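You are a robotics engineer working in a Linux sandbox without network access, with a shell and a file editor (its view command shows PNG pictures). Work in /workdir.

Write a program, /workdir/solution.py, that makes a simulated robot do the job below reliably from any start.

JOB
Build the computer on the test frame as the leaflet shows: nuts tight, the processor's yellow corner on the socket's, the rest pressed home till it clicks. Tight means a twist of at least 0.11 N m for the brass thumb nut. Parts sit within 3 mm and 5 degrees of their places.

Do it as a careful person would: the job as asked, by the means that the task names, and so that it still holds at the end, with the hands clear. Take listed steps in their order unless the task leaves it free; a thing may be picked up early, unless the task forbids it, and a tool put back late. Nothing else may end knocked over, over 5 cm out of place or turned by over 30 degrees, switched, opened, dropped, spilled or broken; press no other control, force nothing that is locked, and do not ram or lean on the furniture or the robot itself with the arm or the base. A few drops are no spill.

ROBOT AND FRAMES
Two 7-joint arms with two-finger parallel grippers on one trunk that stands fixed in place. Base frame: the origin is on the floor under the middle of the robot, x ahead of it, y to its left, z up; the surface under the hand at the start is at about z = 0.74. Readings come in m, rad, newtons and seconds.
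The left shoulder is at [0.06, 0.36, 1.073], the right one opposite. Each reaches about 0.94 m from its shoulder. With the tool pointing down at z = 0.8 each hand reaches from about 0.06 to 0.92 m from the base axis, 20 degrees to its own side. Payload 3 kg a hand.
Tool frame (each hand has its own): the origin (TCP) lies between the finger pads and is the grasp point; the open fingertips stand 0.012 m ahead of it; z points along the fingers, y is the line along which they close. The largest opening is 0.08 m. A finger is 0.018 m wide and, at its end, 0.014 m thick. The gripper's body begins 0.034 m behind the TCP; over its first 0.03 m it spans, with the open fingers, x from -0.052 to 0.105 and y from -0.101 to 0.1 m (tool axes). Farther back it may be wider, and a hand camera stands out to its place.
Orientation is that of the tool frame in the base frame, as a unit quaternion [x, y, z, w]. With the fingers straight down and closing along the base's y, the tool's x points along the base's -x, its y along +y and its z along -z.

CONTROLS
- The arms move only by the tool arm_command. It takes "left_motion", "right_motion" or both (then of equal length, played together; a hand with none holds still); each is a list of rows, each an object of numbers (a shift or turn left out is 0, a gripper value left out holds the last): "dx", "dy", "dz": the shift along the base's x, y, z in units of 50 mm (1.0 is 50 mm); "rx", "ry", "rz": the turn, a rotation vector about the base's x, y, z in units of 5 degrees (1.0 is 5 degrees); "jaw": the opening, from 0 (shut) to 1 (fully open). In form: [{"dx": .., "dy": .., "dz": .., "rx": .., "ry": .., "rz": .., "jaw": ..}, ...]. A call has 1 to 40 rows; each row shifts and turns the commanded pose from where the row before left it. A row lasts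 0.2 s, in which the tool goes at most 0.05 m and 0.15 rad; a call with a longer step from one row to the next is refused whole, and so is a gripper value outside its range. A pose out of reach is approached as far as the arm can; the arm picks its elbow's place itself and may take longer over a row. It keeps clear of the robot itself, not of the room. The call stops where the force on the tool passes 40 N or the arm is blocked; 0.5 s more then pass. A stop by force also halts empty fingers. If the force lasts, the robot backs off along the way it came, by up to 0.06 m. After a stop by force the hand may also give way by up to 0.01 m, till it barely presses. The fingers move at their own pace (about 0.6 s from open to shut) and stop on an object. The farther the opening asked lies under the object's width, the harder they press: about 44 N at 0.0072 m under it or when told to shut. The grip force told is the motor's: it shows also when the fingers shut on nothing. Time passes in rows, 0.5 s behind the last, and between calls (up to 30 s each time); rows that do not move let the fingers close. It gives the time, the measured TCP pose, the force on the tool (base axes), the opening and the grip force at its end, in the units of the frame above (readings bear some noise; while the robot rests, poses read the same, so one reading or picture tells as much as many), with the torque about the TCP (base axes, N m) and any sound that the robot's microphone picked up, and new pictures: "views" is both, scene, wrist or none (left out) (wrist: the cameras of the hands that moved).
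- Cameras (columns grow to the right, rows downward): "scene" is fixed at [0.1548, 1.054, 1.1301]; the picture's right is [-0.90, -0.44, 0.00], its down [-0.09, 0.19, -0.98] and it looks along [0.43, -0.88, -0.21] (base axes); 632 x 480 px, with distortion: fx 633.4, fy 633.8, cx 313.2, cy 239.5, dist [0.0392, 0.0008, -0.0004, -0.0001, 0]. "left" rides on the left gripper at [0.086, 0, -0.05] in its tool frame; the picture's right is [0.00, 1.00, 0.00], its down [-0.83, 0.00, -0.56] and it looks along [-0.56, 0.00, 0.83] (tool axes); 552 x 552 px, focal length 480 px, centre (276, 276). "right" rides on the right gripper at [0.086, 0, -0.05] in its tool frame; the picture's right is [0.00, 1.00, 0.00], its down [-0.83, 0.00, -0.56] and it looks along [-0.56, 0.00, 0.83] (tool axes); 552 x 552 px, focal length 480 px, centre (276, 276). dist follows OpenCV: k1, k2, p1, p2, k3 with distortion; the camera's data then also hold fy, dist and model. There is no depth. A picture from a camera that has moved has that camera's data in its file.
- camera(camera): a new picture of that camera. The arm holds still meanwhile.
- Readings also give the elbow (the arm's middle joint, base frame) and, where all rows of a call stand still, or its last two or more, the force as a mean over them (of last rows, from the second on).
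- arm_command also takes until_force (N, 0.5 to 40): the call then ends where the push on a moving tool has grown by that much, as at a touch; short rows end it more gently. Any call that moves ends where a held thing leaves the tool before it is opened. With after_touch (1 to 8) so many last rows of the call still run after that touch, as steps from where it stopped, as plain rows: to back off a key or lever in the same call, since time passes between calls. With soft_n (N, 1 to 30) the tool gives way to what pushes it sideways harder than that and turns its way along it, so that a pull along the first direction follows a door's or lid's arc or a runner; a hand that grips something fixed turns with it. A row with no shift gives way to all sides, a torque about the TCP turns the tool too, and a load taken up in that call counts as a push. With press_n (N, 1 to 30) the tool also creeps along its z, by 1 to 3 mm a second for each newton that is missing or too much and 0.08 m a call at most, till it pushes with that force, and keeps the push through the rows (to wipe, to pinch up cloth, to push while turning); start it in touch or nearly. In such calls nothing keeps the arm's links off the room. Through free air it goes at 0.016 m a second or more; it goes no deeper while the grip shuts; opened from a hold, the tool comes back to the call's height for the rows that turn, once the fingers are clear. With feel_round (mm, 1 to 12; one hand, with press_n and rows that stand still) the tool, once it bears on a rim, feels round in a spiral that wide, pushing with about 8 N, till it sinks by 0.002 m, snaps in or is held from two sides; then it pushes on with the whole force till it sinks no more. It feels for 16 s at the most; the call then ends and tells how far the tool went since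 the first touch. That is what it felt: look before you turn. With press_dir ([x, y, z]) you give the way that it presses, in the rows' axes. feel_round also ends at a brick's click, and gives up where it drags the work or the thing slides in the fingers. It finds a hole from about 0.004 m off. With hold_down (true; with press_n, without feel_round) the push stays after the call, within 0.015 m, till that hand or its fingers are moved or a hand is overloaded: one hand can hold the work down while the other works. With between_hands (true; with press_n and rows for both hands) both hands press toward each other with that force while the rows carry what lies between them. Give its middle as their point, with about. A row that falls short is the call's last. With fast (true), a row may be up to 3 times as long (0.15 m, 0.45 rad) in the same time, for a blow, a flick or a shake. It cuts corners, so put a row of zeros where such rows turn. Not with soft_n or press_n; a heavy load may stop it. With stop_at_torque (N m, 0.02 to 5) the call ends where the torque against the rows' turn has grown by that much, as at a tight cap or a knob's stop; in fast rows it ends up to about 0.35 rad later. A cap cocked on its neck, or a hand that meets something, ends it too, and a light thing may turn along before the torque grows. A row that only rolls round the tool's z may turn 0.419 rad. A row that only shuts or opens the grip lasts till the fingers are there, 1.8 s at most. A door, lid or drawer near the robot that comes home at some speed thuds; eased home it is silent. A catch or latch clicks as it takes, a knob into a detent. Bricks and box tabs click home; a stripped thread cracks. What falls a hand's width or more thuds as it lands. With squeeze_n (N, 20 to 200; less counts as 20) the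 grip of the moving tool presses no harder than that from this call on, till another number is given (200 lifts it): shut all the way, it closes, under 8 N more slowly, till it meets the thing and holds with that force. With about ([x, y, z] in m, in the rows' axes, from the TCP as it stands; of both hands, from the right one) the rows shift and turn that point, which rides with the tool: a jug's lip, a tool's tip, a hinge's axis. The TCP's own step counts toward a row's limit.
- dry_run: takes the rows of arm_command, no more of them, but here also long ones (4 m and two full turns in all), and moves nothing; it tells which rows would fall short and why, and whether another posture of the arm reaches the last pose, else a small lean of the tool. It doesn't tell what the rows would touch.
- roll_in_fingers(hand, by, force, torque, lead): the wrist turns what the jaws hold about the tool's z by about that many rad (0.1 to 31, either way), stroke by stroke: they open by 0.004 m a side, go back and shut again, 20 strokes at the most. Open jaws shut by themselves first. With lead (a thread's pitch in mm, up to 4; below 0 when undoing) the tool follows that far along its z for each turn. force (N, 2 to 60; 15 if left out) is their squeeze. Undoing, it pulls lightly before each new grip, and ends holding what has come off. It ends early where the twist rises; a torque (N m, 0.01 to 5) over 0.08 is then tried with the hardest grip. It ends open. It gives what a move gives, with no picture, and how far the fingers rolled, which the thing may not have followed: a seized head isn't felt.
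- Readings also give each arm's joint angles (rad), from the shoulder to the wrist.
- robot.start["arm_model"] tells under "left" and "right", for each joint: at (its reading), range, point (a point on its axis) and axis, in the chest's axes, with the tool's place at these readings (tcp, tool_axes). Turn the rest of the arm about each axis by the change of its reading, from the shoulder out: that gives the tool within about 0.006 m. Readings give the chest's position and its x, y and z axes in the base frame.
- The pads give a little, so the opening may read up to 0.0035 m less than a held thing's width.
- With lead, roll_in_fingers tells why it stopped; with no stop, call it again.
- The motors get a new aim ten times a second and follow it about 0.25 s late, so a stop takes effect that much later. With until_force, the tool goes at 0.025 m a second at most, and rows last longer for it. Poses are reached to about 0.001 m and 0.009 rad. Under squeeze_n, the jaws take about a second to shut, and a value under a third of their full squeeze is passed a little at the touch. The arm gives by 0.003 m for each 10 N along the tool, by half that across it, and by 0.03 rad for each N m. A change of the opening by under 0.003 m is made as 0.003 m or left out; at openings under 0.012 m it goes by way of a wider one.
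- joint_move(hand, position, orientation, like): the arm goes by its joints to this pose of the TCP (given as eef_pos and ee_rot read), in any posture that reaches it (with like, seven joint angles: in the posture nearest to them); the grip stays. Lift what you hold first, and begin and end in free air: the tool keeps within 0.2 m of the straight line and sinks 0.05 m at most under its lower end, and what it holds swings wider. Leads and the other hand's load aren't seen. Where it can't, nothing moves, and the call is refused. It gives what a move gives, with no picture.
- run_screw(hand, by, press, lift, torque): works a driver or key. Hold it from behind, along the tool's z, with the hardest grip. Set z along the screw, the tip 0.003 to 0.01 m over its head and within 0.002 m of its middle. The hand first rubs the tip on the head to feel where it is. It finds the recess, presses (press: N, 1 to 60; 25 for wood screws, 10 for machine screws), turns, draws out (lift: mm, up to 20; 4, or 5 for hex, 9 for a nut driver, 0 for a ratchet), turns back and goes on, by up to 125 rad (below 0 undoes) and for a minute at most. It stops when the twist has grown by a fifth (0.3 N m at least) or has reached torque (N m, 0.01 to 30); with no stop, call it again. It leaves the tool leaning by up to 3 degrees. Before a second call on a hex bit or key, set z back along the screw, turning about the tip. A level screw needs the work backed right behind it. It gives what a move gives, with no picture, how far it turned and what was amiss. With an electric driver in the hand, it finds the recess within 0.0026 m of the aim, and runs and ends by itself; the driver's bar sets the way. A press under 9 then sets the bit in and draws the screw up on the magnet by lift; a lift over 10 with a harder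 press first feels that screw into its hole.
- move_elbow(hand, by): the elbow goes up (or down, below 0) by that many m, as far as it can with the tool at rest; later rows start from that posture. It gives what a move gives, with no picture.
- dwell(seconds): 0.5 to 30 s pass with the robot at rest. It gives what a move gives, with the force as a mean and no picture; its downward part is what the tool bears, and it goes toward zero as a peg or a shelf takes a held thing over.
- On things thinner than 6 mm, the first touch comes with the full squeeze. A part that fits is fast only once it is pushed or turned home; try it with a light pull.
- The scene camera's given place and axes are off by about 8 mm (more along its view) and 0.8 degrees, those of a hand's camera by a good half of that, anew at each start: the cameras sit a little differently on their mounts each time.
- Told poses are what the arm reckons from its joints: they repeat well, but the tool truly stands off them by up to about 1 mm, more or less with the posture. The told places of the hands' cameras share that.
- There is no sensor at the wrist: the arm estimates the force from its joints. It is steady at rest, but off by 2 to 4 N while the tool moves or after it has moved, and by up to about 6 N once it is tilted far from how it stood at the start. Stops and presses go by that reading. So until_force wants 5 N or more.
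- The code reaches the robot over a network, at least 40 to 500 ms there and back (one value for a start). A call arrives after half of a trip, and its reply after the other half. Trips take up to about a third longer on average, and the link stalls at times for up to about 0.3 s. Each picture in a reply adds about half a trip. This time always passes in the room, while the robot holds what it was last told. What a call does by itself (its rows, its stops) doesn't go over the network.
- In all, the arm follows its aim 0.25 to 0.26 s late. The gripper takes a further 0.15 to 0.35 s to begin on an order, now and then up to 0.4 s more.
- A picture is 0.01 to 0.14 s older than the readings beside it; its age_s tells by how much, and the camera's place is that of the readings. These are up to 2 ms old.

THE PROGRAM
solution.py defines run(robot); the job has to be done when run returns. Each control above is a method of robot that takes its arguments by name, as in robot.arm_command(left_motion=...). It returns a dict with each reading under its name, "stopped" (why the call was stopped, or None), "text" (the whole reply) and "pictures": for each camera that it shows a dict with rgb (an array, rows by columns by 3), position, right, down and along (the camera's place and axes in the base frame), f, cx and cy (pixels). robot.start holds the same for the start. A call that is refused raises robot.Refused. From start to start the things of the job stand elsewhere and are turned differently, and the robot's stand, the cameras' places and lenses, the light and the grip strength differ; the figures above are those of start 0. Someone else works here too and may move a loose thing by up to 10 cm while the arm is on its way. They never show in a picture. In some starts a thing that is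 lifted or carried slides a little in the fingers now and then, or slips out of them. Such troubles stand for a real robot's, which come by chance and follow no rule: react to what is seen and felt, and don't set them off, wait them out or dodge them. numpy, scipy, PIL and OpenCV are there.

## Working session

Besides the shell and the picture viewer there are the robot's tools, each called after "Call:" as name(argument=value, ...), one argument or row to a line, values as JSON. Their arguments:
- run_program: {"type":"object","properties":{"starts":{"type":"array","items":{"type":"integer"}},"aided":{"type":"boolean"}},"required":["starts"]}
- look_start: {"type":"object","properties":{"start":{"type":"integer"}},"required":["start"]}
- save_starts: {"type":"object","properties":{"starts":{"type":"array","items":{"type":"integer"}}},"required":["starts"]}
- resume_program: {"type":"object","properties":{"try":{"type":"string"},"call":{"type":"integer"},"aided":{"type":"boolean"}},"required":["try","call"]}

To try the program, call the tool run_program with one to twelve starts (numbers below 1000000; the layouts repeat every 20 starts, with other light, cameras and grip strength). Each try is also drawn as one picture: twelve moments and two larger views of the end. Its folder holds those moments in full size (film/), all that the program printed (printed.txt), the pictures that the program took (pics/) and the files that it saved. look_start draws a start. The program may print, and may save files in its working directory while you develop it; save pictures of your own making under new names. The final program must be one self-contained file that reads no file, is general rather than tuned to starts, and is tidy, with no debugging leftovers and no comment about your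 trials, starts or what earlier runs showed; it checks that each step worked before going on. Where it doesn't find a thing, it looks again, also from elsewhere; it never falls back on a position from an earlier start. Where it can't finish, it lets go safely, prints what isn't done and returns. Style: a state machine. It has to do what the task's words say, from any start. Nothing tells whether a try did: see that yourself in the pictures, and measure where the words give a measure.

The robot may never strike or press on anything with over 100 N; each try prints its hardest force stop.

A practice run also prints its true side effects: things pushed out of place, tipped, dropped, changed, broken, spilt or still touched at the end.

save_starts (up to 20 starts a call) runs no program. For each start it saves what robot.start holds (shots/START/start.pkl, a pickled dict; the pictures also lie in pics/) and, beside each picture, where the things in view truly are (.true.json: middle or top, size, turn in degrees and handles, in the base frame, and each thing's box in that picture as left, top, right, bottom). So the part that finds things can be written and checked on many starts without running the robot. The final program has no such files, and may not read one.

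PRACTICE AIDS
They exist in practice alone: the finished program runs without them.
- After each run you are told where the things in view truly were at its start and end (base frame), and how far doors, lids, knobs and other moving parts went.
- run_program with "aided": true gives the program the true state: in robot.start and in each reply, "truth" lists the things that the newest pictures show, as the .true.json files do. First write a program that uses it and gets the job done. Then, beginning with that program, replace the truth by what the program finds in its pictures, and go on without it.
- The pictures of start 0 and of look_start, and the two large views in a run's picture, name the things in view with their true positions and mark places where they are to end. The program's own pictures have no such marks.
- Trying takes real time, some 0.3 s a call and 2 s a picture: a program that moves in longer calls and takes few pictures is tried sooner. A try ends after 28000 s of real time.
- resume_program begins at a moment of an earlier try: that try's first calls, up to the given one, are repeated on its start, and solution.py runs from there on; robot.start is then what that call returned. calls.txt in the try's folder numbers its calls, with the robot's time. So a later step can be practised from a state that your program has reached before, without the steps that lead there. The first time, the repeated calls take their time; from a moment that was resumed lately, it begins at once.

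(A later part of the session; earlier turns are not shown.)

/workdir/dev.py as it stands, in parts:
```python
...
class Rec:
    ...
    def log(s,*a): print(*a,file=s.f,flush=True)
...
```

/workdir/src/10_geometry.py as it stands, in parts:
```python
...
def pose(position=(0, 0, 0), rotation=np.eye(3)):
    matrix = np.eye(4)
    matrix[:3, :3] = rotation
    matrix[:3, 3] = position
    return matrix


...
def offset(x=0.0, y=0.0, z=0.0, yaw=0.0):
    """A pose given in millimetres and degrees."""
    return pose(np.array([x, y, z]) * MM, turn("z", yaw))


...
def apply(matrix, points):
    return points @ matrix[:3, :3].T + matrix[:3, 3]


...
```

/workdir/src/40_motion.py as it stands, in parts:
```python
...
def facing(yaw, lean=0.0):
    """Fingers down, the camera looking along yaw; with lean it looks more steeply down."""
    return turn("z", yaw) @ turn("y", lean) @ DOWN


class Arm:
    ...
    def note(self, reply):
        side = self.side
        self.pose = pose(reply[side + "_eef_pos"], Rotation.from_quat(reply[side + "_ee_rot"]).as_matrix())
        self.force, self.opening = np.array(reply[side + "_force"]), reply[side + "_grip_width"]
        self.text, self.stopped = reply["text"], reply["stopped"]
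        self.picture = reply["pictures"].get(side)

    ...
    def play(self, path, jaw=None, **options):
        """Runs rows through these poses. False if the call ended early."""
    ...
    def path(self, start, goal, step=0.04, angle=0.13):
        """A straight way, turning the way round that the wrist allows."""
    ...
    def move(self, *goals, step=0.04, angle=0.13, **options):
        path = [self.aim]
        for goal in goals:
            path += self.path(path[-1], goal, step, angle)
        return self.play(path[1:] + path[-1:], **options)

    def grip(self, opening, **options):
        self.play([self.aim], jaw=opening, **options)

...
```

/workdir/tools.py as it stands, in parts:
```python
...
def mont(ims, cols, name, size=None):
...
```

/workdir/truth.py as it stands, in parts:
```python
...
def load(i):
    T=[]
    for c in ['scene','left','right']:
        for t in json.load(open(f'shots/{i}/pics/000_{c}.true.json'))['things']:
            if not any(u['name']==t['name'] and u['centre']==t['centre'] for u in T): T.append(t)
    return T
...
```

```bash
cd /workdir; cat src/30_vision.py src/40_motion.py
```

```text
# ---------------------------------------------------------------- vision

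MOUNT_SPREAD = spread(3, 3, 3, 0.4, 0.4, 0.4)
POSTURE_SPREAD = spread(0.3, 0.3, 0.3, 0.04, 0.04, 0.04)
RESTING = spread(30, 30, 0.5, 0.3, 0.3, 30)
FREE = spread(30, 30, 30, 30, 30, 30)


def finger_boxes(opening):
    half = opening / 2 / MM
    boxes = []
    for side in (-1, 1):
        boxes += [box(0, side * (half + 7), 19, 15, -10, 13), box(0, side * (half + 14), 23, 27, -40, -6)]
    return np.array(boxes) * MM


def sample(image, pixels):
    flat = pixels.reshape(-1, pixels.shape[-2], 2).astype(np.float32)
    values = cv2.remap(image, flat, None, cv2.INTER_LINEAR, borderMode=cv2.BORDER_CONSTANT)
    return values.reshape(pixels.shape[:-1] + image.shape[2:])


class Mount:
    """How a hand's camera sits on the tool: as told, and how far that is off."""

    def __init__(self, picture, tool):
        axes = np.array([picture["right"], picture["down"], picture["along"]]).T
        self.told = inverse(tool) @ pose(picture["position"], Rotation.from_matrix(axes).as_matrix())
        self.error = np.eye(4)


class View:
    """One picture of a hand's camera."""

    def __init__(self, picture, tool, mount, opening):
        self.tool, self.told = tool, tool @ mount.told
        self.mount, self.fingers = mount, finger_boxes(opening)
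        self.focal, self.centre = picture["f"], np.array([picture["cx"], picture["cy"]]) - 0.5
        self.rgb = np.asarray(picture["rgb"])
        self.size = np.array(self.rgb.shape[1::-1])
        smooth = cv2.GaussianBlur(self.rgb.astype(np.float32), (0, 0), 0.8)
        light = cv2.GaussianBlur(smooth.mean(2), (0, 0), 4)[..., None] + 40
        self.gx = cv2.Sobel(smooth, -1, 1, 0, scale=1 / 8) / light
        self.gy = cv2.Sobel(smooth, -1, 0, 1, scale=1 / 8) / light
        self.tensor = np.dstack([(a * b).sum(2) for a, b in ((self.gx, self.gx), (self.gx, self.gy), (self.gy, self.gy))])

    @property
    def eye(self):
        return self.told @ self.mount.error

    def pixels(self, local):
        return local[..., :2] / np.maximum(local[..., 2:], 0.01) * self.focal + self.centre

    def project(self, points):
        return self.pixels(apply(inverse(self.eye), points))

    def sees(self, points, bodies=()):
        """Which of these points are in the picture, and behind neither fingers nor bodies."""
        pixels, eye = self.project(points), self.eye[:3, 3]
        seen = ((pixels > 4) & (pixels < self.size - 5)).all(-1)
        for solids, place in [(self.fingers, self.tool)] + [(b.shape.solids, b.pose) for b in bodies]:
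            back = inverse(place)
            seen[seen] = ~hidden(apply(back, points[seen]), apply(back, eye), solids)
        return seen


class Body:
    """A shape at a pose."""

    def __init__(self, shape, place):
        self.shape, self.pose = shape, place
        self.support = 0.0


def find_edges(view, eye, body, seen, reach):
    """For the body's seen edge points: how far off the picture's nearest strong edge lies."""
    world = apply(body.pose, body.shape.points[seen])
    local = apply(inverse(eye), world)
    at = view.pixels(local)
    along = view.pixels(local + body.shape.tangents[seen] @ body.pose[:3, :3].T @ eye[:3, :3] * 1e-4) - at
    along /= np.linalg.norm(along, axis=1, keepdims=True) + 1e-12
    normal = np.c_[-along[:, 1], along[:, 0]]
    steps = np.arange(-reach - 0.5, reach + 0.6, 0.5)
    across = 0
    for slide in (-1.5, 0, 1.5):
        spots = (at + slide * along)[:, None] + steps[:, None] * normal[:, None]
        across = across + sample(view.gx, spots) * normal[:, None, :1] + sample(view.gy, spots) * normal[:, None, 1:]
    strength = np.linalg.norm(across, axis=2) / 3
    middle, before, after = strength[:, 1:-1], strength[:, :-2], strength[:, 2:]
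    peaks = middle * (middle >= before) * (middle > after) * np.exp(-0.5 * (steps[1:-1] / reach) ** 2)
    best, rows = peaks.argmax(1), np.arange(len(at))
    m, b, a = middle[rows, best], before[rows, best], after[rows, best]
    shift = steps[1:-1][best] + 0.25 * np.clip((a - b) / np.maximum(2 * m - a - b, 1e-9), -1, 1)
    weight = (peaks[rows, best] > 0) * m ** 2 / (m ** 2 + 0.04 ** 2)
    pull = np.c_[normal, -(normal * local[:, :2]).sum(1) / local[:, 2]] * view.focal / local[:, 2:]
    return world, local, pull, shift, weight


def adjust(bodies, views, spreads, others=(), axes=np.eye(3), reaches=(4, 3, 2, 1.5, 1.5), calibrate=False):
    """Moves the bodies, and with calibrate the camera's mount, till the edges lie on the pictures'."""
    mount, starts = views[0].mount, [body.pose for body in bodies]
    slack = np.zeros((len(views), 6))
    first_view = 6 + 6 * len(bodies)
    size = first_view + 6 * len(views)
    both = np.kron(np.eye(2), axes)
    prior = np.zeros((size, size))
    prior[:6, :6] = np.diag((MOUNT_SPREAD * (1 if calibrate else 1e-4)) ** -2)
    for i, sigma in enumerate(spreads):
        prior[6 + 6 * i:12 + 6 * i, 6 + 6 * i:12 + 6 * i] = both @ np.diag(sigma ** -2) @ both.T
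    prior[first_view:, first_view:] = np.diag(np.tile(POSTURE_SPREAD * (1 if len(views) > 1 else 1e-3), len(views)) ** -2)
    everything = list(bodies) + list(others)
    seen = [[view.sees(apply(b.pose, b.shape.points), everything) for b in bodies] for view in views]
    for reach in reaches:
        state = np.r_[difference(mount.error, np.eye(4)) * calibrate,
                      np.ravel([difference(b.pose, s) for b, s in zip(bodies, starts)]), slack.ravel()]
        matrix, vector = prior.copy(), -prior @ state
        agreed, counted = np.zeros(len(bodies)), np.zeros(len(bodies))
        for v, view in enumerate(views):
            eye = view.eye @ nudged(np.eye(4), slack[v])
            for i, body in enumerate(bodies):
                if seen[v][i].sum() < 4:
                    continue
                world, local, pull, shift, weight = find_edges(view, eye, body, seen[v][i], reach)
                weight = weight / (1 + (shift / (0.45 * reach)) ** 2) ** 2
                outer = pull @ eye[:3, :3].T
                by_eye = -np.c_[pull, np.cross(local, pull)]
                jacobian = np.c_[by_eye, outer, np.cross(world - body.pose[:3, 3], outer), by_eye]
                columns = np.r_[0:6, 6 + 6 * i:12 + 6 * i, first_view + 6 * v:first_view + 6 * v + 6]
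                matrix[np.ix_(columns, columns)] += jacobian.T @ (jacobian * weight[:, None])
                vector[columns] += jacobian.T @ (weight * shift)
                agreed[i] += weight.sum()
                counted[i] += len(weight)
        step = np.linalg.solve(matrix, vector)
        if calibrate:
            mount.error = nudged(mount.error, step[:6])
        for i, body in enumerate(bodies):
            body.pose = nudged(body.pose, step[6 + 6 * i:12 + 6 * i])
            body.support = agreed[i] / max(counted[i], 10)
        slack += step[first_view:].reshape(-1, 6)
    return slack


def lattice(axes, step, reach):
    """All twists along and about the axes within reach (millimetres and degrees, six values each)."""
    ticks = [np.arange(-int(r / s), int(r / s) + 1) * s if r else [0.0] for s, r in zip(step, reach)]
    grid = np.stack(np.meshgrid(*ticks), -1).reshape(-1, 6)
    return np.c_[grid[:, :3] @ axes.T * MM, np.radians(grid[:, 3:]) @ axes.T]


def edge_scores(body, view, twists, others=(), limit=260):
    """How well the body's edges meet the picture's after each of the twists."""
    seen = np.flatnonzero(view.sees(apply(body.pose, body.shape.points), [body, *others]))
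    if len(seen) < 8:
        return np.zeros(len(twists))
    seen = seen[np.linspace(0, len(seen) - 1, min(limit, len(seen))).astype(int)]
    back = inverse(view.eye)
    arms = body.shape.points[seen] @ body.pose[:3, :3].T
    local = apply(back, arms + body.pose[:3, 3])
    along = view.pixels(local + body.shape.tangents[seen] @ (back @ body.pose)[:3, :3].T * 1e-4) - view.pixels(local)
    along = (along / (np.linalg.norm(along, axis=1, keepdims=True) + 1e-12)).astype(np.float32)
    scores = []
    for part in np.array_split(twists, len(twists) // 2000 + 1):
        moved = arms @ (back[:3, :3] @ spin(part[:, 3:])).transpose(0, 2, 1)
        spots = view.pixels(moved + apply(back, part[:, :3] + body.pose[:3, 3])[:, None])
        xx, xy, yy = np.moveaxis(sample(view.tensor, spots), -1, 0)
        across = xx * along[:, 1] ** 2 - 2 * xy * along[:, 0] * along[:, 1] + yy * along[:, 0] ** 2
        scores.append((across ** 2 / ((xx + yy + 0.04 ** 2) * (xx + yy) + 1e-12)).mean(1))
    return np.concatenate(scores)


def search(body, views, reach, sigma, others=(), axes=np.eye(3), tries=3):
    """Finds the body within reach of where it is believed to be, and fits it there."""
    step = 1.7 * min(np.linalg.norm(v.eye[:3, 3] - body.pose[:3, 3]) / v.focal for v in views)
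    twists = lattice(axes, [step / MM] * 3 + [np.degrees(step / body.shape.radius)] * 3, reach)
    scores = sum(edge_scores(body, view, twists, others) for view in views)
    fits = []
    for _ in range(tries):
        best = twists[scores.argmax()]
        fits.append(Body(body.shape, nudged(body.pose, best)))
        adjust(fits[-1:], views, [sigma], others, axes, reaches=(3, 2, 1.5, 1.5))
        gap = (twists - best) * np.repeat([1, body.shape.radius], 3)
        scores[np.linalg.norm(gap, axis=1) < 2.5 * step] = 0
    best = max(fits, key=lambda fit: fit.support)
    body.pose, body.support = best.pose, best.support
    return body.support


def calibrate(body, views):
    """Works out how the camera sits on the hand from several pictures of a resting body."""
    mount, marks, seen = views[0].mount, body.shape.points[::7], []
    for view in views:
        fit = Body(body.shape, body.pose)
        search(fit, [view], (12, 12, 0, 0, 0, 1.5), FREE)
        adjust([fit], [view], [FREE])
        if fit.support > 0.35:
            visible = marks[view.sees(apply(fit.pose, marks))]
            seen.append((view, visible, view.project(apply(fit.pose, visible))))

    def misfit(values):
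        error, place = nudged(np.eye(4), values[:6]), nudged(body.pose, values[6:])
        return np.concatenate([values[:6] / MOUNT_SPREAD] + [
            (view.pixels(apply(inverse(view.told @ error) @ place, points)) - pixels).ravel() / 3
            for view, points, pixels in seen])

    if len(seen) < 4:
        return False
    values = least_squares(misfit, np.zeros(12), x_scale=0.001, loss="soft_l1").x
    mount.error, body.pose = nudged(np.eye(4), values[:6]), nudged(body.pose, values[6:])
    adjust([body], [view for view, _, _ in seen], [FREE], calibrate=True)
    return body.support > 0.35


# ---------------------------------------------------------------- arms

DOWN = np.diag([-1.0, 1.0, -1.0])
SHOULDER = {"left": np.array([0.06, 0.36, 1.073]), "right": np.array([0.06, -0.36, 1.073])}
WRIST_MIDDLE = {"left": -45.0, "right": 45.0}
FULL_OPENING = 0.08


def facing(yaw, lean=0.0):
    """Fingers down, the camera looking along yaw; with lean it looks more steeply down."""
    return turn("z", yaw) @ turn("y", lean) @ DOWN


class Arm:
    """One arm, moved to absolute poses."""

    def __init__(self, robot, side):
        self.robot, self.side = robot, side
        self.note(robot.start)
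        self.aim, self.mount = self.pose, Mount(robot.start["pictures"][side], self.pose)

    def note(self, reply):
        side = self.side
        self.pose = pose(reply[side + "_eef_pos"], Rotation.from_quat(reply[side + "_ee_rot"]).as_matrix())
        self.force, self.opening = np.array(reply[side + "_force"]), reply[side + "_grip_width"]
        self.text, self.stopped = reply["text"], reply["stopped"]
        self.picture = reply["pictures"].get(side)

    def wrist(self, place):
        """The yaw of a tool pose, counted from the middle of the wrist's travel."""
        middle = heading(place[:3, 3] - SHOULDER[self.side]) + WRIST_MIDDLE[self.side]
        return wrap(heading(place[:3, 1]) - 90 - middle)

    def play(self, path, jaw=None, **options):
        """Runs rows through these poses. False if the call ended early."""
        for first in range(0, len(path), 40):
            rows = []
            for place in path[first:first + 40]:
                twist = difference(place, self.aim)
                values = np.r_[twist[:3] / 0.05, np.degrees(twist[3:]) / 5]
                rows.append(dict(zip(("dx", "dy", "dz", "rx", "ry", "rz"), values.tolist())))
                if jaw is not None:
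                    rows[-1]["jaw"] = float(np.clip(jaw / FULL_OPENING, 0, 1))
                self.aim = place
            self.note(self.robot.arm_command(**{self.side + "_motion": rows}, **options))
            if self.stopped or "out of reach" in self.text:
                self.aim = self.pose
                return False
        if "press_n" in options or "soft_n" in options:
            self.aim = self.pose
        elif np.linalg.norm(self.force) < 5 and not options:
            self.aim = pose((self.aim[:3, 3] + self.pose[:3, 3]) / 2, self.aim[:3, :3])
        return True

    def path(self, start, goal, step=0.04, angle=0.13):
        """A straight way, turning the way round that the wrist allows."""
        swing = wrap(heading(goal[:3, 3] - SHOULDER[self.side]) - heading(start[:3, 3] - SHOULDER[self.side]))
        yaw = self.wrist(goal) - self.wrist(start) + swing
        rest = Rotation.from_matrix(turn("z", -yaw) @ goal[:3, :3] @ start[:3, :3].T).as_rotvec()
        shift = goal[:3, 3] - start[:3, 3]
        count = int(max(np.linalg.norm(shift) / step, np.hypot(np.radians(yaw), np.linalg.norm(rest)) / angle)) + 1
        return [pose(start[:3, 3] + shift * s, turn("z", yaw * s) @ spin(rest * s) @ start[:3, :3])
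                for s in np.arange(1, count + 1) / count]

    def move(self, *goals, step=0.04, angle=0.13, **options):
        path = [self.aim]
        for goal in goals:
            path += self.path(path[-1], goal, step, angle)
        return self.play(path[1:] + path[-1:], **options)

    def grip(self, opening, **options):
        self.play([self.aim], jaw=opening, **options)

    def look(self, *goals, **options):
        """A picture, taken after moving through the goals."""
        if goals:
            self.move(*goals, **options)
        self.note(self.robot.arm_command(**{self.side + "_motion": [{}]}, views="wrist"))
        return View(self.picture, self.pose, self.mount, self.opening)

    def viewpoint(self, target, distance, yaw, lean):
        """The tool pose from which the camera looks straight at a point."""
        rotation, camera = facing(yaw, lean), self.mount.told
        return pose(target - rotation @ (camera[:3, 3] + distance * camera[:3, 2]), rotation)
```

```bash
cd /workdir; cat dev.py ex.py truth.py tools.py fd.py; cat solution.py | head -150
```

```text
import pickle, sys, glob, time, re
for f in sorted(glob.glob('/workdir/src/*.py')):
    exec(compile(open(f).read(),f,'exec'))
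class Rec:
    """Development only: logs every call and keeps the pictures."""
    def __init__(s,robot):
        s._r=robot; s.start=robot.start; s.Refused=robot.Refused; s.shots=[]; s.f=open('log.txt','w'); s.n=0; s.tag=''; s.strict=True; s.h='left'; s.w={h:robot.start.get(h+'_grip_width') for h in('left','right')}
    def log(s,*a): print(*a,file=s.f,flush=True)
    def __getattr__(s,name):
        fn=getattr(s._r,name)
        def call(**k):
            try: rep=fn(**k)
            except s._r.Refused as e:
                s.log('REFUSED',name,str(e)[:300]); raise
            s.n+=1
            for h in s.w: s.w[h]=rep.get(h+'_grip_width',s.w[h])
            h=k.get('hand') or k.get('camera') or ('left' if 'left_motion' in k else 'right' if 'right_motion' in k else s.h); s.h=h
            opts={a:(b if not a.endswith('motion') else len(b)) for a,b in k.items() if a not in('hand','camera')}
            ex=[l[:260] for l in rep['text'].split('\n') if not l.startswith(('left_','right_','chest','time','left joints','right joints','pictures','truth','stops so far'))]
            if 'truth' in rep: s.truth=rep['truth']
            if name=='camera': s.log(f'#{s.n} camera {h}')
            elif k.get('views')=='wrist':
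                p=dict(rep['pictures'][h]); p.update(hand=h,width=s.w[h],tag=s.tag,truth=rep.get('truth'),call=s.n,tool=pose(rep[h+'_eef_pos'],Rotation.from_quat(rep[h+'_ee_rot']).as_matrix())); s.shots.append(p)
                s.log(f'#{s.n} shot {len(s.shots)-1} {h} {s.tag}')
            elif name=='dry_run': s.log(f'#{s.n} dry',rep['text'][:200].replace('\n',' | '))
            else:
                R=Rotation.from_quat(rep[h+'_ee_rot']).as_matrix()@DOWN
                e=Rotation.from_matrix(R).as_euler('ZYX',degrees=True)
                s.log(f"#{s.n} t={rep['time']:.0f} {h[0]} {name[:4]} {' '.join(f'{a[-6:]}={b:.3g}' if isinstance(b,float) else f'{a[-6:]}={b}' for a,b in opts.items())} | {' '.join(f'{x*1e3:.1f}' for x in rep[h+'_eef_pos'])} ypr {e[0]:.1f} {e[1]:.1f} {e[2]:.1f} F {rep[h+'_force']} T {rep[h+'_wrist_torque']} w {rep[h+'_grip_width']*1e3:.1f}/{rep[h+'_grip_force']:.0f}",*ex)
            if s.strict and 'passed its limit' in rep['text']: raise SystemError('force stop')
            return rep
        return call
    def save(s): pickle.dump(s.shots,open('shots.pkl','wb'))
def fmt(T): return ' '.join(f'{x*1e3:.2f}' for x in T[:3,3])+' / '+' '.join(f'{x:.2f}' for x in Rotation.from_matrix(T[:3,:3]).as_euler('ZYX',degrees=True))
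def fd(t): return ' '.join(f'{x*1e3:.2f}' for x in t[:3])+' / '+' '.join(f'{x:.2f}' for x in np.degrees(t[3:]))
def main(fn):
    def run(robot):
        r=Rec(robot)
        try: fn(r)
        except SystemError as e: r.log('ABORT',e)
        finally: r.save()
    return run

def views_of(S,mount): return [View(s,s['tool'],mount,s['width']) for s in S]
def shots(run): return pickle.load(open(glob.glob(f'/workdir/runs/{run:03d}_*')[0]+'/shots.pkl','rb'))
from dev import *
def fine(arm,goal,pts=np.zeros((1,3)),tol=0.35e-3,tries=6):
    for i in range(tries):
        e=apply(goal,pts)-apply(arm.pose,pts); m=np.linalg.norm(e[:,:2],axis=1).max()
        if m<tol: break
        arm.move(goal)
    arm.robot.log('   fine',i,fd(difference(goal,arm.pose)),round(m*1e3,2))
def grasp(x,y,z,yaw,lean=0): return pose(np.array([x,y,z])*MM,facing(yaw,lean))
LEVEL=spread(30,30,.2,.1,.1,30)
def start(r,side='right'):
    r.start=r.arm_command(right_motion=[{}],left_motion=[{}],views='wrist'); R=Arm(r,side); R.mount,Bp=pickle.load(open('/workdir/tmp/R10.pkl','rb'))
    return R,Body(board_shape(),Bp)
def pick(r,R,P,G,op,others=()):
    g=P.pose@G
    v=R.look(pose(np.r_[R.aim[:2,3],.90],R.aim[:3,:3]),pose(np.r_[g[:2,3],.90],g[:3,:3]),raised(g,.05),jaw=op*MM); search(P,[v],(3,3,0,0,0,2),LEVEL); r.log('part',fmt(P.pose),round(P.support,2))
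    g=P.pose@G; R.move(g,step=.015); fine(R,g); R.grip(0); v=R.look()
    search(P,[v],(1.5,1.5,0,0,0,1),LEVEL); H=inverse(v.tool)@P.pose; r.log('inhand',fmt(inverse(H)),round(P.support,2))
    return H
def hover(r,R,P,H,B,seat,rimh,others=(),off=(0,0)):
    T=B.pose@seat; g=T@inverse(H)
    v=R.look(raised(R.aim,.02),pose(np.r_[R.aim[:2,3],.90],R.aim[:3,:3]),pose(np.r_[g[:2,3],.90],g[:3,:3]),raised(g,rimh*MM+.006)); P.pose=v.tool@H
    search(P,[v],(1.5,1.5,0,0,0,1),LEVEL); H2=inverse(v.tool)@P.pose; r.log('inhand',fmt(inverse(H2)),round(P.support,2))
    search(B,[v],(2,2,0,0,0,0.5),spread(2,2,.2,.05,.05,1),[P,*others]); r.log('board',fmt(B.pose),round(B.support,2))
    T=B.pose@seat; g=T@offset(*off)@inverse(H2)
    fine(R,raised(g,rimh*MM+.002),apply(H2,P.shape.points[::9]))
    return T,H2
def rel(r,R,T,H): r.log('   rel',fmt(inverse(T)@R.pose@H))
def press(r,R,T,H,n,**k):
    R.play([R.aim]*k.pop('rows',10),press_n=n,press_dir=[0,0,-1],**k); rel(r,R,T,H)
def check(r,R,P,T,B,others=()):
    v=R.look(); P.pose=T; search(P,[v],(1,1,3,0,0,0),spread(.5,.5,5,3,3,1)); r.log('  seen',fmt(inverse(B.pose)@P.pose),round(P.support,2))
def push(r,R,at,yaw,top=36,step=0.0015):
    """closed fingertips on a point"""
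    g=pose(at+UP*0.012,facing(yaw)); R.move(raised(R.aim,0.02),raised(g,.02)); R.grip(0); R.move(raised(g,.002),step=.015)
    for i in range(20):
        ok=R.play([raised(R.aim,-step)]*2,views='none'); r.log('   F',R.force[2],'z',round((R.pose[2,3]-g[2,3])*1e3,2))
        if R.force[2]>top or not ok or 'heard' in R.text: break
    R.move(raised(R.pose,.03))
from tools import *
import sys
def load(i):
    T=[]
    for c in ['scene','left','right']:
        for t in json.load(open(f'shots/{i}/pics/000_{c}.true.json'))['things']:
            if not any(u['name']==t['name'] and u['centre']==t['centre'] for u in T): T.append(t)
    return T
if __name__=='__main__':
  for i in range(20):
    T=load(i)
    tr=[t for t in T if t['name'].startswith('beige')]
    bt=[t for t in T if t['name'].startswith('black')]
    print('--',i,[(t['name'][:5],t['centre'][:2],t['yaw']) for t in tr+bt], set(k for t in T for k in t)-{'name','centre','size','yaw','tilt','foot_top_z','box'})
    s=''
    for t in T:
        ref=bt if t['name'] in('mainboard','brass thumb nut') else tr
        if 'tray' in t['name'] or 'frame' in t['name'] or not ref: continue
        a=np.radians(ref[0]['yaw']); R=np.array([[np.cos(a),np.sin(a)],[-np.sin(a),np.cos(a)]])
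        p=R@(np.array(t['centre'][:2])-ref[0]['centre'][:2])
        s+=f"{t['name'].split()[-1][:4]}({p[0]*1e3:.0f},{p[1]*1e3:.0f},{(t['yaw']-ref[0]['yaw']+180)%360-180:.0f},t{t['tilt']}) "
    print(s)
    print([t for t in T if 'yellow' in t['name']])
import numpy as np, cv2, pickle, json
from PIL import Image
def mont(ims, cols, name, size=None):
    ims=[np.asarray(Image.open(i).convert('RGB')) if isinstance(i,str) else i for i in ims]
    if size: ims=[cv2.resize(i,size,interpolation=cv2.INTER_AREA if size[0]<i.shape[1] else cv2.INTER_CUBIC) for i in ims]
    h=max(i.shape[0] for i in ims); w=max(i.shape[1] for i in ims)
    rows=(len(ims)+cols-1)//cols
    M=np.zeros((rows*h,cols*w,3),np.uint8)
    for k,i in enumerate(ims):
        M[k//cols*h:k//cols*h+i.shape[0],k%cols*w:k%cols*w+i.shape[1]]=i
    Image.fromarray(M).save(name)
from dev import *
from tools import *
def draw(view,bodies,zoom=2,crop=None,others=(),at=None):
    im=cv2.resize(view.rgb,None,fx=zoom,fy=zoom,interpolation=cv2.INTER_CUBIC); allp=[]
    for b in bodies:
        P=apply(b.pose,b.shape.points); s=view.sees(P,list(bodies)+list(others)); u=(view.project(P[s])+0.5)*zoom-0.5; allp.append(u)
        for x,y in u: cv2.circle(im,(int(round(x*16)),int(round(y*16))),14,(255,0,255),-1,cv2.LINE_AA,4)
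    if crop:
        u=np.concatenate(allp); c=((u.min(0)+u.max(0))/2).astype(int) if len(u) else np.array([276*zoom]*2)
        if at is not None: c=((view.project(np.array([at]))[0]+.5)*zoom).astype(int)
        c=np.clip(c,crop//2,552*zoom-crop//2); im=im[c[1]-crop//2:c[1]+crop//2,c[0]-crop//2:c[0]+crop//2]
    return im
src=open('/workdir/fitdims.py').read(); exec(src[src.index('def dims'):])
import sys; sys.path.insert(0,'/workdir')
from ex import *
@main
def run(r):
    R,B=start(r); L=Arm(r,'left'); L.mount=pickle.load(open('/workdir/tmp/L10.pkl','rb'))
    H=inverse(R.pose)@offset(430,-100,880,0); P=Body(card_shape(),R.pose@H); v=R.look(); search(P,[v],(1.5,1.5,1,0,0,1),spread(2,2,1,1,1,1)); H=inverse(v.tool)@P.pose; r.log('inhand',fmt(inverse(H)),P.support)
    B.pose=offset(425.95,-23.9,765.7,-85.62); seat=offset(-2.4,-72.1,1); T=B.pose@seat; g=T@inverse(H)
    R.move(raised(g,.06),raised(g,.012)); fine(R,raised(g,.010),apply(H,P.shape.points[::9])); R.look()
    press(r,R,T,H,5,rows=15); R.look(); R.grip(.028); R.move(raised(R.aim,.04)); check(r,R,P,T,B)
    push(r,R,apply(B.pose,np.array([-2.4,-68,69])*MM),94,top=33); R.move(raised(R.aim,.03),jaw=.08); check(r,R,P,T,B)
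    r.log('== power'); r.tag='power'
    c,s=np.cos(np.radians(11)),np.sin(np.radians(11)); Rm=np.array([[0,0,-1],[c,s,0],[s,-c,0]]).T
    P=Body(power_shape(),pose(np.array([.419,-.294,.7497])-.017*Rm[:,2],Rm))
    G=pose(np.array([-6.8,0,13])*MM,np.array([[0,0,-1],[0,1,0],[1,0,0]]).T)
    H=pick(r,R,P,G,60)
    X=offset(450,-60,940,90); g=X@inverse(H)
    R.move(raised(R.aim,.05),pose((.42,-.25,.95),R.aim[:3,:3]),pose((.45,-.12,.95),facing(90)),g); v=R.look()
    r.log(R.text[R.text.index('right_joint'):][:130].replace('\n',' '))
    G2=grasp(0,0,35,-90); g2=X@G2
    w=L.look(raised(g2,.12),jaw=.024); P.pose=R.pose@H; search(P,[w],(3,3,0,0,0,2),spread(2,2,1,1,1,2)); r.log('by left',fmt(inverse(X)@P.pose),P.support)
    g2=P.pose@G2; L.move(raised(g2,.03)); L.look(); r.camera(camera='scene'); L.move(g2,until_force=6,step=.01); r.log('short',fd(difference(g2,L.pose))); L.grip(0); L.look()
    R.grip(.062); R.move(R.aim@offset(z=-50)); w=L.look(); search(P,[w],(2,2,0,0,0,1),spread(2,2,1,1,1,2)); H=inverse(w.tool)@P.pose; r.log('inhand',fmt(inverse(H)),P.support)
    R.move(pose((.45,-.3,.95),facing(90)),pose((.42,-.42,1.0),facing(0)))
    T,H=hover(r,L,P,H,B,offset(75,0,0.5),9.5); press(r,L,T,H,5,rows=15); L.grip(.02); L.move(raised(L.aim,.04)); check(r,L,P,T,B)
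    push(r,L,apply(B.pose,np.array([75,0,35.5])*MM),4,top=33); L.move(raised(L.aim,.03),jaw=.08); check(r,L,P,T,B)
```

```bash
cd /workdir; python3 -c "
from tools import *
mont(['shots/0/pics/000_scene.png','shots/0/pics/000_left.png','shots/0/pics/000_right.png','shots/7/pics/000_scene.png','shots/7/pics/000_left.png','shots/7/pics/000_right.png'],3,'tmp/m.png')"; cat shots/7/pics/000_right.true.json | head -c 2500; ls runs
```

```text
{"time_s": 0.0, "things": [{"name": "test frame", "centre": [0.468, -0.014, 0.758], "size": [0.21, 0.21, 0.036], "yaw": -109.0, "tilt": 0, "foot_top_z": [0.74, 0.776], "box": [321, 0, 552, 149]}, {"name": "mainboard", "centre": [0.417, 0.289, 0.77], "size": [0.17, 0.17, 0.034], "yaw": -111.0, "tilt": 0, "foot_top_z": [0.753, 0.787]}, {"name": "processor", "centre": [0.354, -0.305, 0.755], "size": [0.038, 0.038, 0.005], "yaw": -90.0, "tilt": 0, "foot_top_z": [0.753, 0.758]}, {"name": "brass thumb nut", "centre": [0.554, 0.363, 0.752], "size": [0.016, 0.016, 0.016], "yaw": -89.0, "tilt": 0, "foot_top_z": [0.744, 0.76]}, {"name": "brass thumb nut", "centre": [0.555, 0.308, 0.752], "size": [0.016, 0.016, 0.016], "yaw": -89.0, "tilt": 0, "foot_top_z": [0.744, 0.76]}, {"name": "brass thumb nut", "centre": [0.557, 0.253, 0.752], "size": [0.016, 0.016, 0.016], "yaw": -89.0, "tilt": 0, "foot_top_z": [0.744, 0.76]}, {"name": "brass thumb nut", "centre": [0.558, 0.198, 0.752], "size": [0.016, 0.016, 0.016], "yaw": -89.0, "tilt": 0, "foot_top_z": [0.744, 0.76]}, {"name": "processor heat sink", "centre": [0.355, -0.38, 0.762], "size": [0.056, 0.056, 0.036], "yaw": -90.0, "tilt": 0, "foot_top_z": [0.744, 0.78]}, {"name": "processor fan", "centre": [0.445, -0.38, 0.751], "size": [0.05, 0.05, 0.015], "yaw": -90.0, "tilt": 0, "foot_top_z": [0.744, 0.759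]}, {"name": "copper chipset cooler", "centre": [0.52, -0.21, 0.752], "size": [0.028, 0.022, 0.016], "yaw": -90.0, "tilt": 0, "foot_top_z": [0.744, 0.76], "box": [215, 27, 256, 64]}, {"name": "yellow power module", "centre": [0.414, -0.275, 0.75], "size": [0.012, 0.052, 0.034], "yaw": 81.0, "tilt": 90, "foot_top_z": [0.744, 0.756]}, {"name": "red memory module", "centre": [0.39, -0.2, 0.761], "size": [0.006, 0.133, 0.033], "yaw": -90.0, "tilt": 0, "foot_top_z": [0.744, 0.777]}, {"name": "red memory module", "centre": [0.39, -0.24, 0.761], "size": [0.006, 0.133, 0.033], "yaw": -90.0, "tilt": 0, "foot_top_z": [0.744, 0.777]}, {"name": "purple graphics card", "centre": [0.548, -0.34, 0.78], "size": [0.12, 0.017, 0.072], "yaw": -90.0, "tilt": 1, "foot_top_z": [0.744, 0.817], "box": [0, 75, 146, 121]}, {"name": "black mainboard tray", "centre": [0.456, 0.291, 0.746], "size": [0.26, 0.285, 0.013], "yaw": -89.0, "tilt": 0, "foot_top_z": [0.74, 0.753]}, {"name": "computer leaflet", "centre": [0.715, -0.037, 0.873], "size": [0.42, 0.193, 0.265], "yaw": -90.0, "tilt": 0, "foot_top_z": [0.74, 1.005], "box": [169, 168, 552, 552]}]}002_start1
003_start10
004_start10
005_start10
006_start10
007_start10
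008_start10
009_start10
010_start10
011_start10
012_start10
013_start10
014_start10
015_start10
016_start10
017_start10
018_start10
```

View /workdir/tmp/m.png

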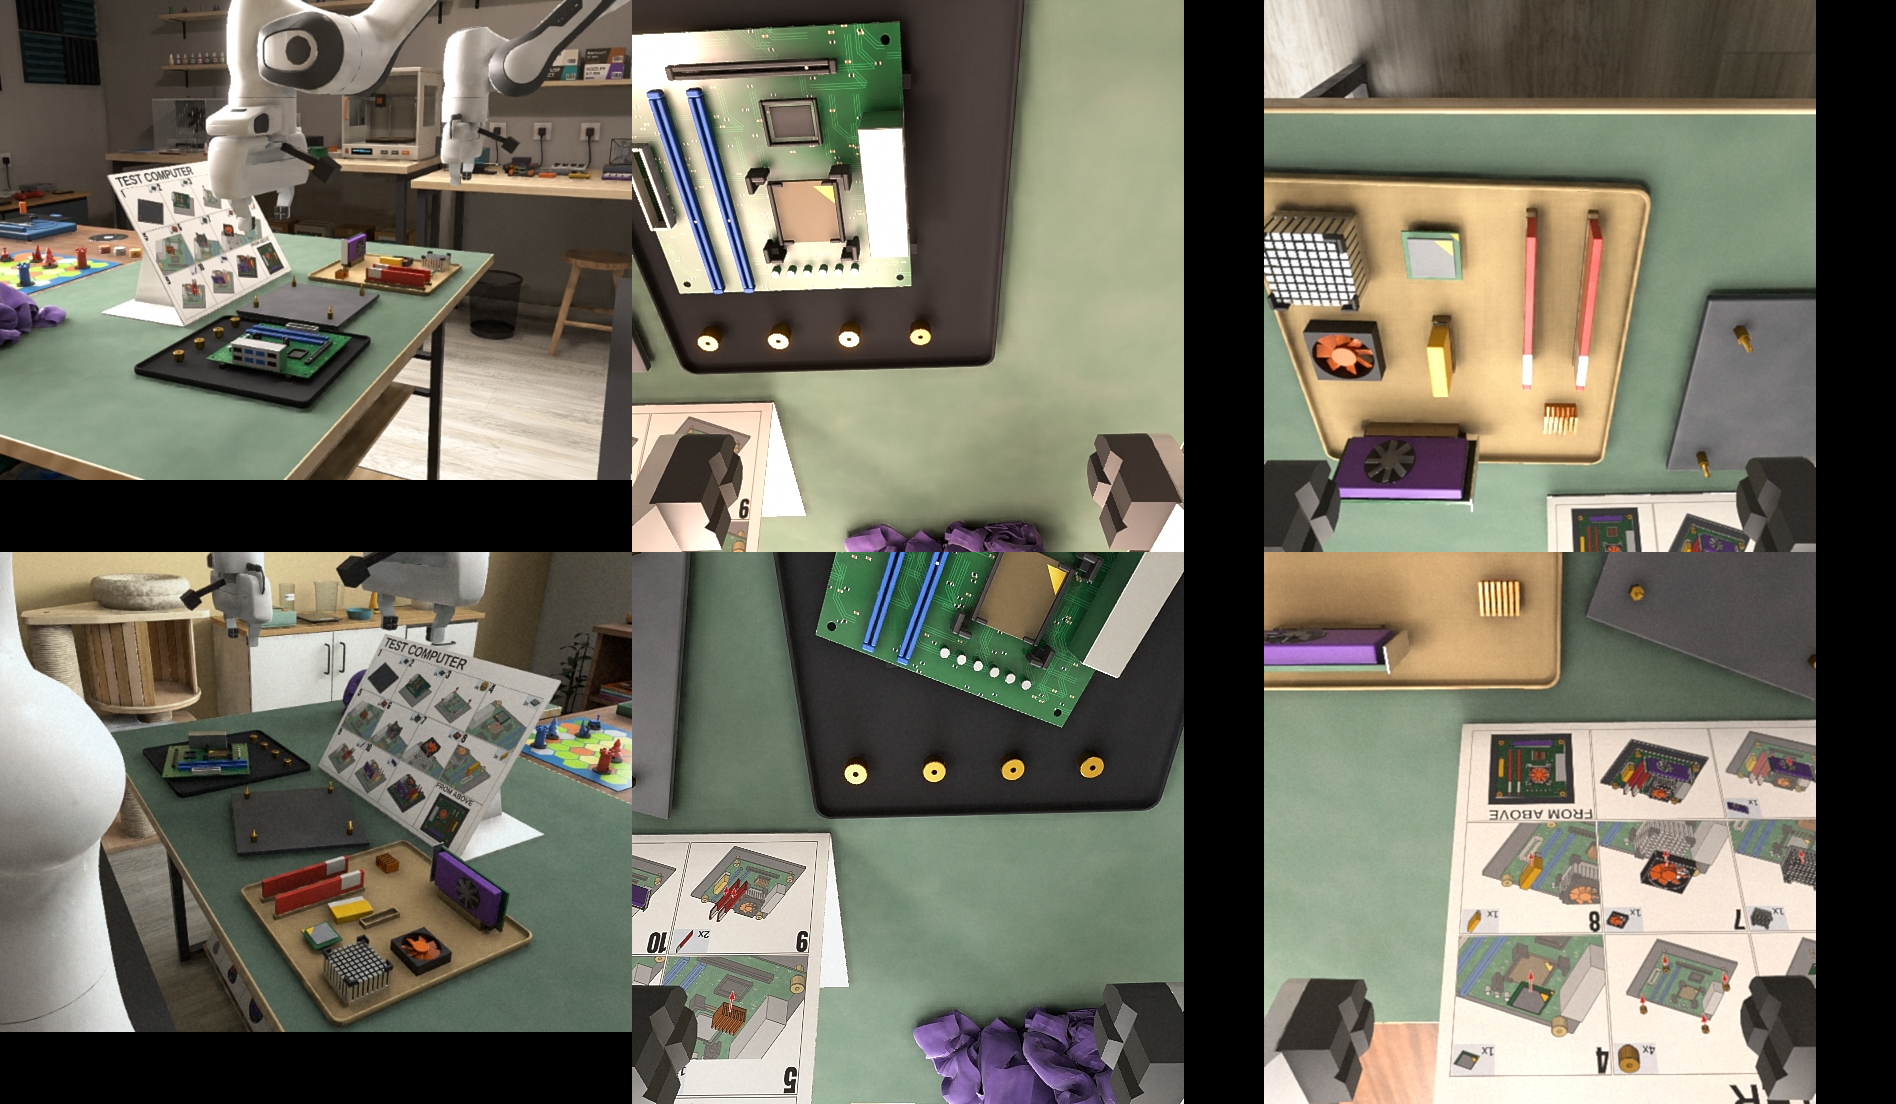

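```bash
cd /workdir; python3 -c "
from truth import *
from dev import *
for i in range(20):
    T=load(i); g=lambda n:[t for t in T if n in t['name']]
    f=g('frame')[0]; F=offset(*np.array(f['centre'])*1e3,f['yaw']); S=apply(F,np.array([(a*.077,b*.077,0) for a,b in CORNERS]))
    d=lambda P,h:np.linalg.norm(np.array(P).reshape(-1,3)[:,:2]-SHOULDER[h][:2],axis=1)
    nuts=[t['centre'] for t in g('nut')]; parts=[t['centre'] for n in('processor','cooler','module','card') for t in g(n)]
    l=g('leaflet')
    print(i,f['centre'][:2],f['yaw'],'studs L %.2f R %.2f'%(d(S,'left').max(),d(S,'right').max()),'nuts L %.2f'%(d(nuts,'left').max() if nuts else 0),'parts R %.2f..%.2f'%(d(parts,'right').min(),d(parts,'right').max()) if parts else '', l[0]['centre'][:2] if l else '', l[0]['yaw'] if l else '', sorted(set(t['name'] for t in T if not any(k in t['name'] for k in('frame','board','nut','proc','cooler','module','card','tray','leaflet')))))
"; grep -h -B1 "roll" runs/009*/log.txt runs/010*/log.txt | cut -c1-330 | head -24
```

```text
0 [0.691, -0.006] -180.0 studs L 0.84 R 0.83 nuts L 0.72 parts R 0.49..0.68   []
1 [0.445, -0.163] -89.0 studs L 0.76 R 0.54 nuts L 0.58 parts R 0.31..0.50   []
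2 [0.588, 0.04] -161.0 studs L 0.73 R 0.76 nuts L 0.63 parts R 0.43..0.64   []
3 [0.483, -0.066] -78.0 studs L 0.71 R 0.62 nuts L 0.57 parts R 0.33..0.52   []
4 [0.365, -0.16] -177.0 studs L 0.71 R 0.47 nuts L 0.55 parts R 0.27..0.46 [0.683, -0.115] -94.0 []
5 [0.417, -0.122] 169.0 studs L 0.71 R 0.54 nuts L 0.55 parts R 0.32..0.50 [0.717, -0.098] -90.0 []
6 [0.41, -0.159] -82.0 studs L 0.73 R 0.51 nuts L 0.53 parts R 0.27..0.47   []
7 [0.468, -0.014] -109.0 studs L 0.66 R 0.64 nuts L 0.52 parts R 0.30..0.49 [0.715, -0.037] -90.0 []
8 [0.382, -0.173] -91.0 studs L 0.73 R 0.48 nuts L 0.55 parts R 0.26..0.45   []
9 [0.443, -0.018] 77.0 studs L 0.64 R 0.62 nuts L 0.51 parts R 0.30..0.50   []
10 [0.429, -0.025] -86.0 studs L 0.64 R 0.61 nuts L 0.51 parts R 0.30..0.49 [0.723, 0.019] -86.0 []
11 [0.505, 0.023] -91.0 studs L 0.67 R 0.70 nuts L 0.55 parts R 0.33..0.53   []
12 [0.458, -0.004] -76.0 studs L 0.65 R 0.64 nuts L 0.51 parts R 0.29..0.48 [0.717, -0.037] -92.0 []
13 [0.394, -0.174] -92.0 studs L 0.74 R 0.49 nuts L 0.55 parts R 0.26..0.46 [0.699, -0.173] -92.0 []
14 [0.391, -0.12] 172.0 studs L 0.69 R 0.52 nuts L 0.51 parts R 0.25..0.45 [0.672, -0.1] -91.0 []
15 [0.456, -0.113] -92.0 studs L 0.73 R 0.57 nuts L 0.56 parts R 0.30..0.50   []
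16 [0.639, -0.02] 172.0 studs L 0.80 R 0.78 nuts L 0.70 parts R 0.49..0.69   []
17 [0.457, -0.007] -72.0 studs L 0.65 R 0.63 nuts L 0.57 parts R 0.34..0.53   []
18 [0.386, -0.166] -87.0 studs L 0.72 R 0.48 nuts L 0.52 parts R 0.27..0.46 [0.697, -0.175] -100.0 []
19 [0.447, -0.103] -81.0 studs L 0.71 R 0.57 nuts L 0.56 parts R 0.29..0.49   []
#22 shot 4 left 
#23 t=122 l roll by=10 force=15 torque=0.14 lead=0.7 | 511.7 -95.7 786.7 ypr 146.6 -0.0 0.4 F [0.7, -0.5, -0.9] T [0.12, 0.27, -0.13] w 24.4/0 fingers rolled: 10.001 strokes: 4
--
#24 shot 5 left 
#25 t=161 l roll by=10 force=15 torque=0.14 lead=0.7 | 511.2 -95.5 785.5 ypr 113.5 -0.1 0.5 F [-0.1, -0.5, -0.1] T [0.08, -0.04, -0.11] w 24.4/0 fingers rolled: 10.001 strokes: 4
--
#13 shot 3 left 
#14 t=150 l roll by=31 force=15 torque=0.14 lead=0.7 | 511.3 -95.5 788.7 ypr 88.7 0.6 -0.2 F [0.4, 0.9, -1.5] T [-0.04, 0.0, 0.01] w 24.4/0 fingers rolled: 20.42 strokes: 7
--
#15 shot 4 left 
#16 t=229 l roll by=31 force=15 torque=0.14 lead=0.7 | 511.6 -95.5 786.2 ypr -178.6 0.2 0.1 F [0.7, -0.8, -0.2] T [0.08, 0.05, -0.22] w 24.4/0 fingers rolled: 17.802 strokes: 8 stopped: the twist at the wrist rose to the torque asked for
--
chest axes: [[1.0, 0.0, 0.0], [0.0, 1.0, 0.0], [0.0, 0.0, 1.0]]
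fingers rolled: 17.802
--
#35 shot 9 left 
#36 t=330 l roll by=31 force=15 torque=0.14 lead=0.7 | 357.0 -106.4 787.4 ypr 68.0 0.1 -0.6 F [0.3, -1.2, -0.5] T [0.17, 0.02, 0.0] w 24.4/0 fingers rolled: 20.769 strokes: 7
--
#37 shot 10 left 
#38 t=409 l roll by=31 force=15 torque=0.14 lead=0.7 | 355.6 -105.9 786.6 ypr 177.8 -0.3 0.4 F [0.3, -0.8, 0.1] T [0.29, 0.12, -0.03] w 24.4/0 fingers rolled: 17.82 strokes: 8 stopped: the twist at the wrist rose to the torque asked for
--
chest axes: [[1.0, 0.0, 0.0], [0.0, 1.0, 0.0], [0.0, 0.0, 1.0]]
fingers rolled: 17.82
--
```

```bash
cd /workdir; sed -n 56,64p runs/010_start10/calls.txt | cut -c1-200; cat > solution.py <<'E'
import sys; sys.path.insert(0,'/workdir')
from ex import *
@main
def run(r):
    r.start=r.arm_command(right_motion=[{}],left_motion=[{}],views='wrist'); L=Arm(r,'left')
    def roll(by,**k):
        rep=r.roll_in_fingers(hand='left',by=by,force=15,torque=0.14,lead=0.7); L.note(rep); L.aim=L.pose; r.log('   j7',rep['left_joint angles'][6] if 'left_joint angles' in rep else [ (k,v) for k,v in rep.items() if 'joint' in k and 'left' in k])
    def to(yaw): L.move(pose(L.pose[:3,3],facing(yaw)),angle=0.14)
    roll(1.2); to(0); roll(1.2); to(35); roll(1.2); to(-60); roll(1.2); to(35); roll(0.6); to(35); roll(2.4); to(35); roll(4.0)
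    to(35)
    for i in range(3):
        L.grip(0,squeeze_n=20)
        p=L.pose[:3,3]; L.play([pose(p,facing(35-y)) for y in(20,40,60,70)],stop_at_torque=0.12)
        L.grip(.024); L.play([pose(p,facing(35-y)) for y in(50,30,10,0)])
E
```

```text
56 80.5 s arm_command
57 81.2 s arm_command
58 82.3 s arm_command
59 87.5 s arm_command
60 88.2 s arm_command
61 150.5 s roll_in_fingers
62 151.2 s arm_command
63 228.8 s roll_in_fingers
64 229.5 s arm_command
```

Call:
resume_program(
  try="010_start10",
  call=60,
)

```text
start 10: the program ran to its end; ended at 183 s after 27 calls; force stops 0; side effects: none; picture: runs/019_start10/film.png
truly, at the start (base frame, m): test frame middle [0.429, -0.025, 0.758], turned -86.0 degrees; mainboard middle [0.409, 0.281, 0.77], turned -81.0 degrees; processor middle [0.355, -0.324, 0.755], turned -88.0 degrees; brass thumb nut middle [0.523, 0.391, 0.752], turned -81.0 degrees; brass thumb nut middle [0.532, 0.337, 0.752], turned -81.0 degrees; brass thumb nut middle [0.541, 0.282, 0.752], turned -81.0 degrees; brass thumb nut middle [0.549, 0.228, 0.752], turned -81.0 degrees; processor heat sink middle [0.359, -0.399, 0.762], turned -88.0 degrees; processor fan middle [0.449, -0.397, 0.751], turned -88.0 degrees; copper chipset cooler middle [0.518, -0.224, 0.752], turned -88.0 degrees; yellow power module middle [0.419, -0.294, 0.75], turned 101.0 degrees; red memory module middle [0.388, -0.218, 0.761], turned -88.0 degrees; red memory module middle [0.389, -0.258, 0.761], turned -88.0 degrees; purple graphics card middle [0.55, -0.354, 0.78], turned -88.0 degrees; black mainboard tray middle [0.436, 0.306, 0.746], turned -81.0 degrees; computer leaflet middle [0.723, 0.019, 0.873], turned -86.0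 degrees
truly, at the end (base frame, m): test frame middle [0.429, -0.025, 0.758], turned -86.0 degrees; mainboard middle [0.429, -0.025, 0.781], turned -86.0 degrees; processor middle [0.355, -0.324, 0.755], turned -88.0 degrees; brass thumb nut middle [0.523, 0.391, 0.752], turned -81.0 degrees; brass thumb nut middle [0.532, 0.337, 0.752], turned -81.0 degrees; brass thumb nut middle [0.511, -0.096, 0.776], turned 143.0 degrees; processor heat sink middle [0.359, -0.399, 0.762], turned -88.0 degrees; processor fan middle [0.449, -0.397, 0.751], turned -88.0 degrees; copper chipset cooler middle [0.518, -0.224, 0.752], turned -88.0 degrees; yellow power module middle [0.419, -0.294, 0.75], turned 101.0 degrees; red memory module middle [0.388, -0.218, 0.761], turned -88.0 degrees; red memory module middle [0.389, -0.258, 0.761], turned -88.0 degrees; purple graphics card middle [0.55, -0.354, 0.78], turned -88.0 degrees; beige component tray middle [0.446, -0.312, 0.749], turned -88.0 degrees; computer leaflet middle [0.723, 0.019, 0.873], turned -86.0 degrees; black mainboard tray middle [0.436, 0.306, 0.746], turned -81.0 degrees
```

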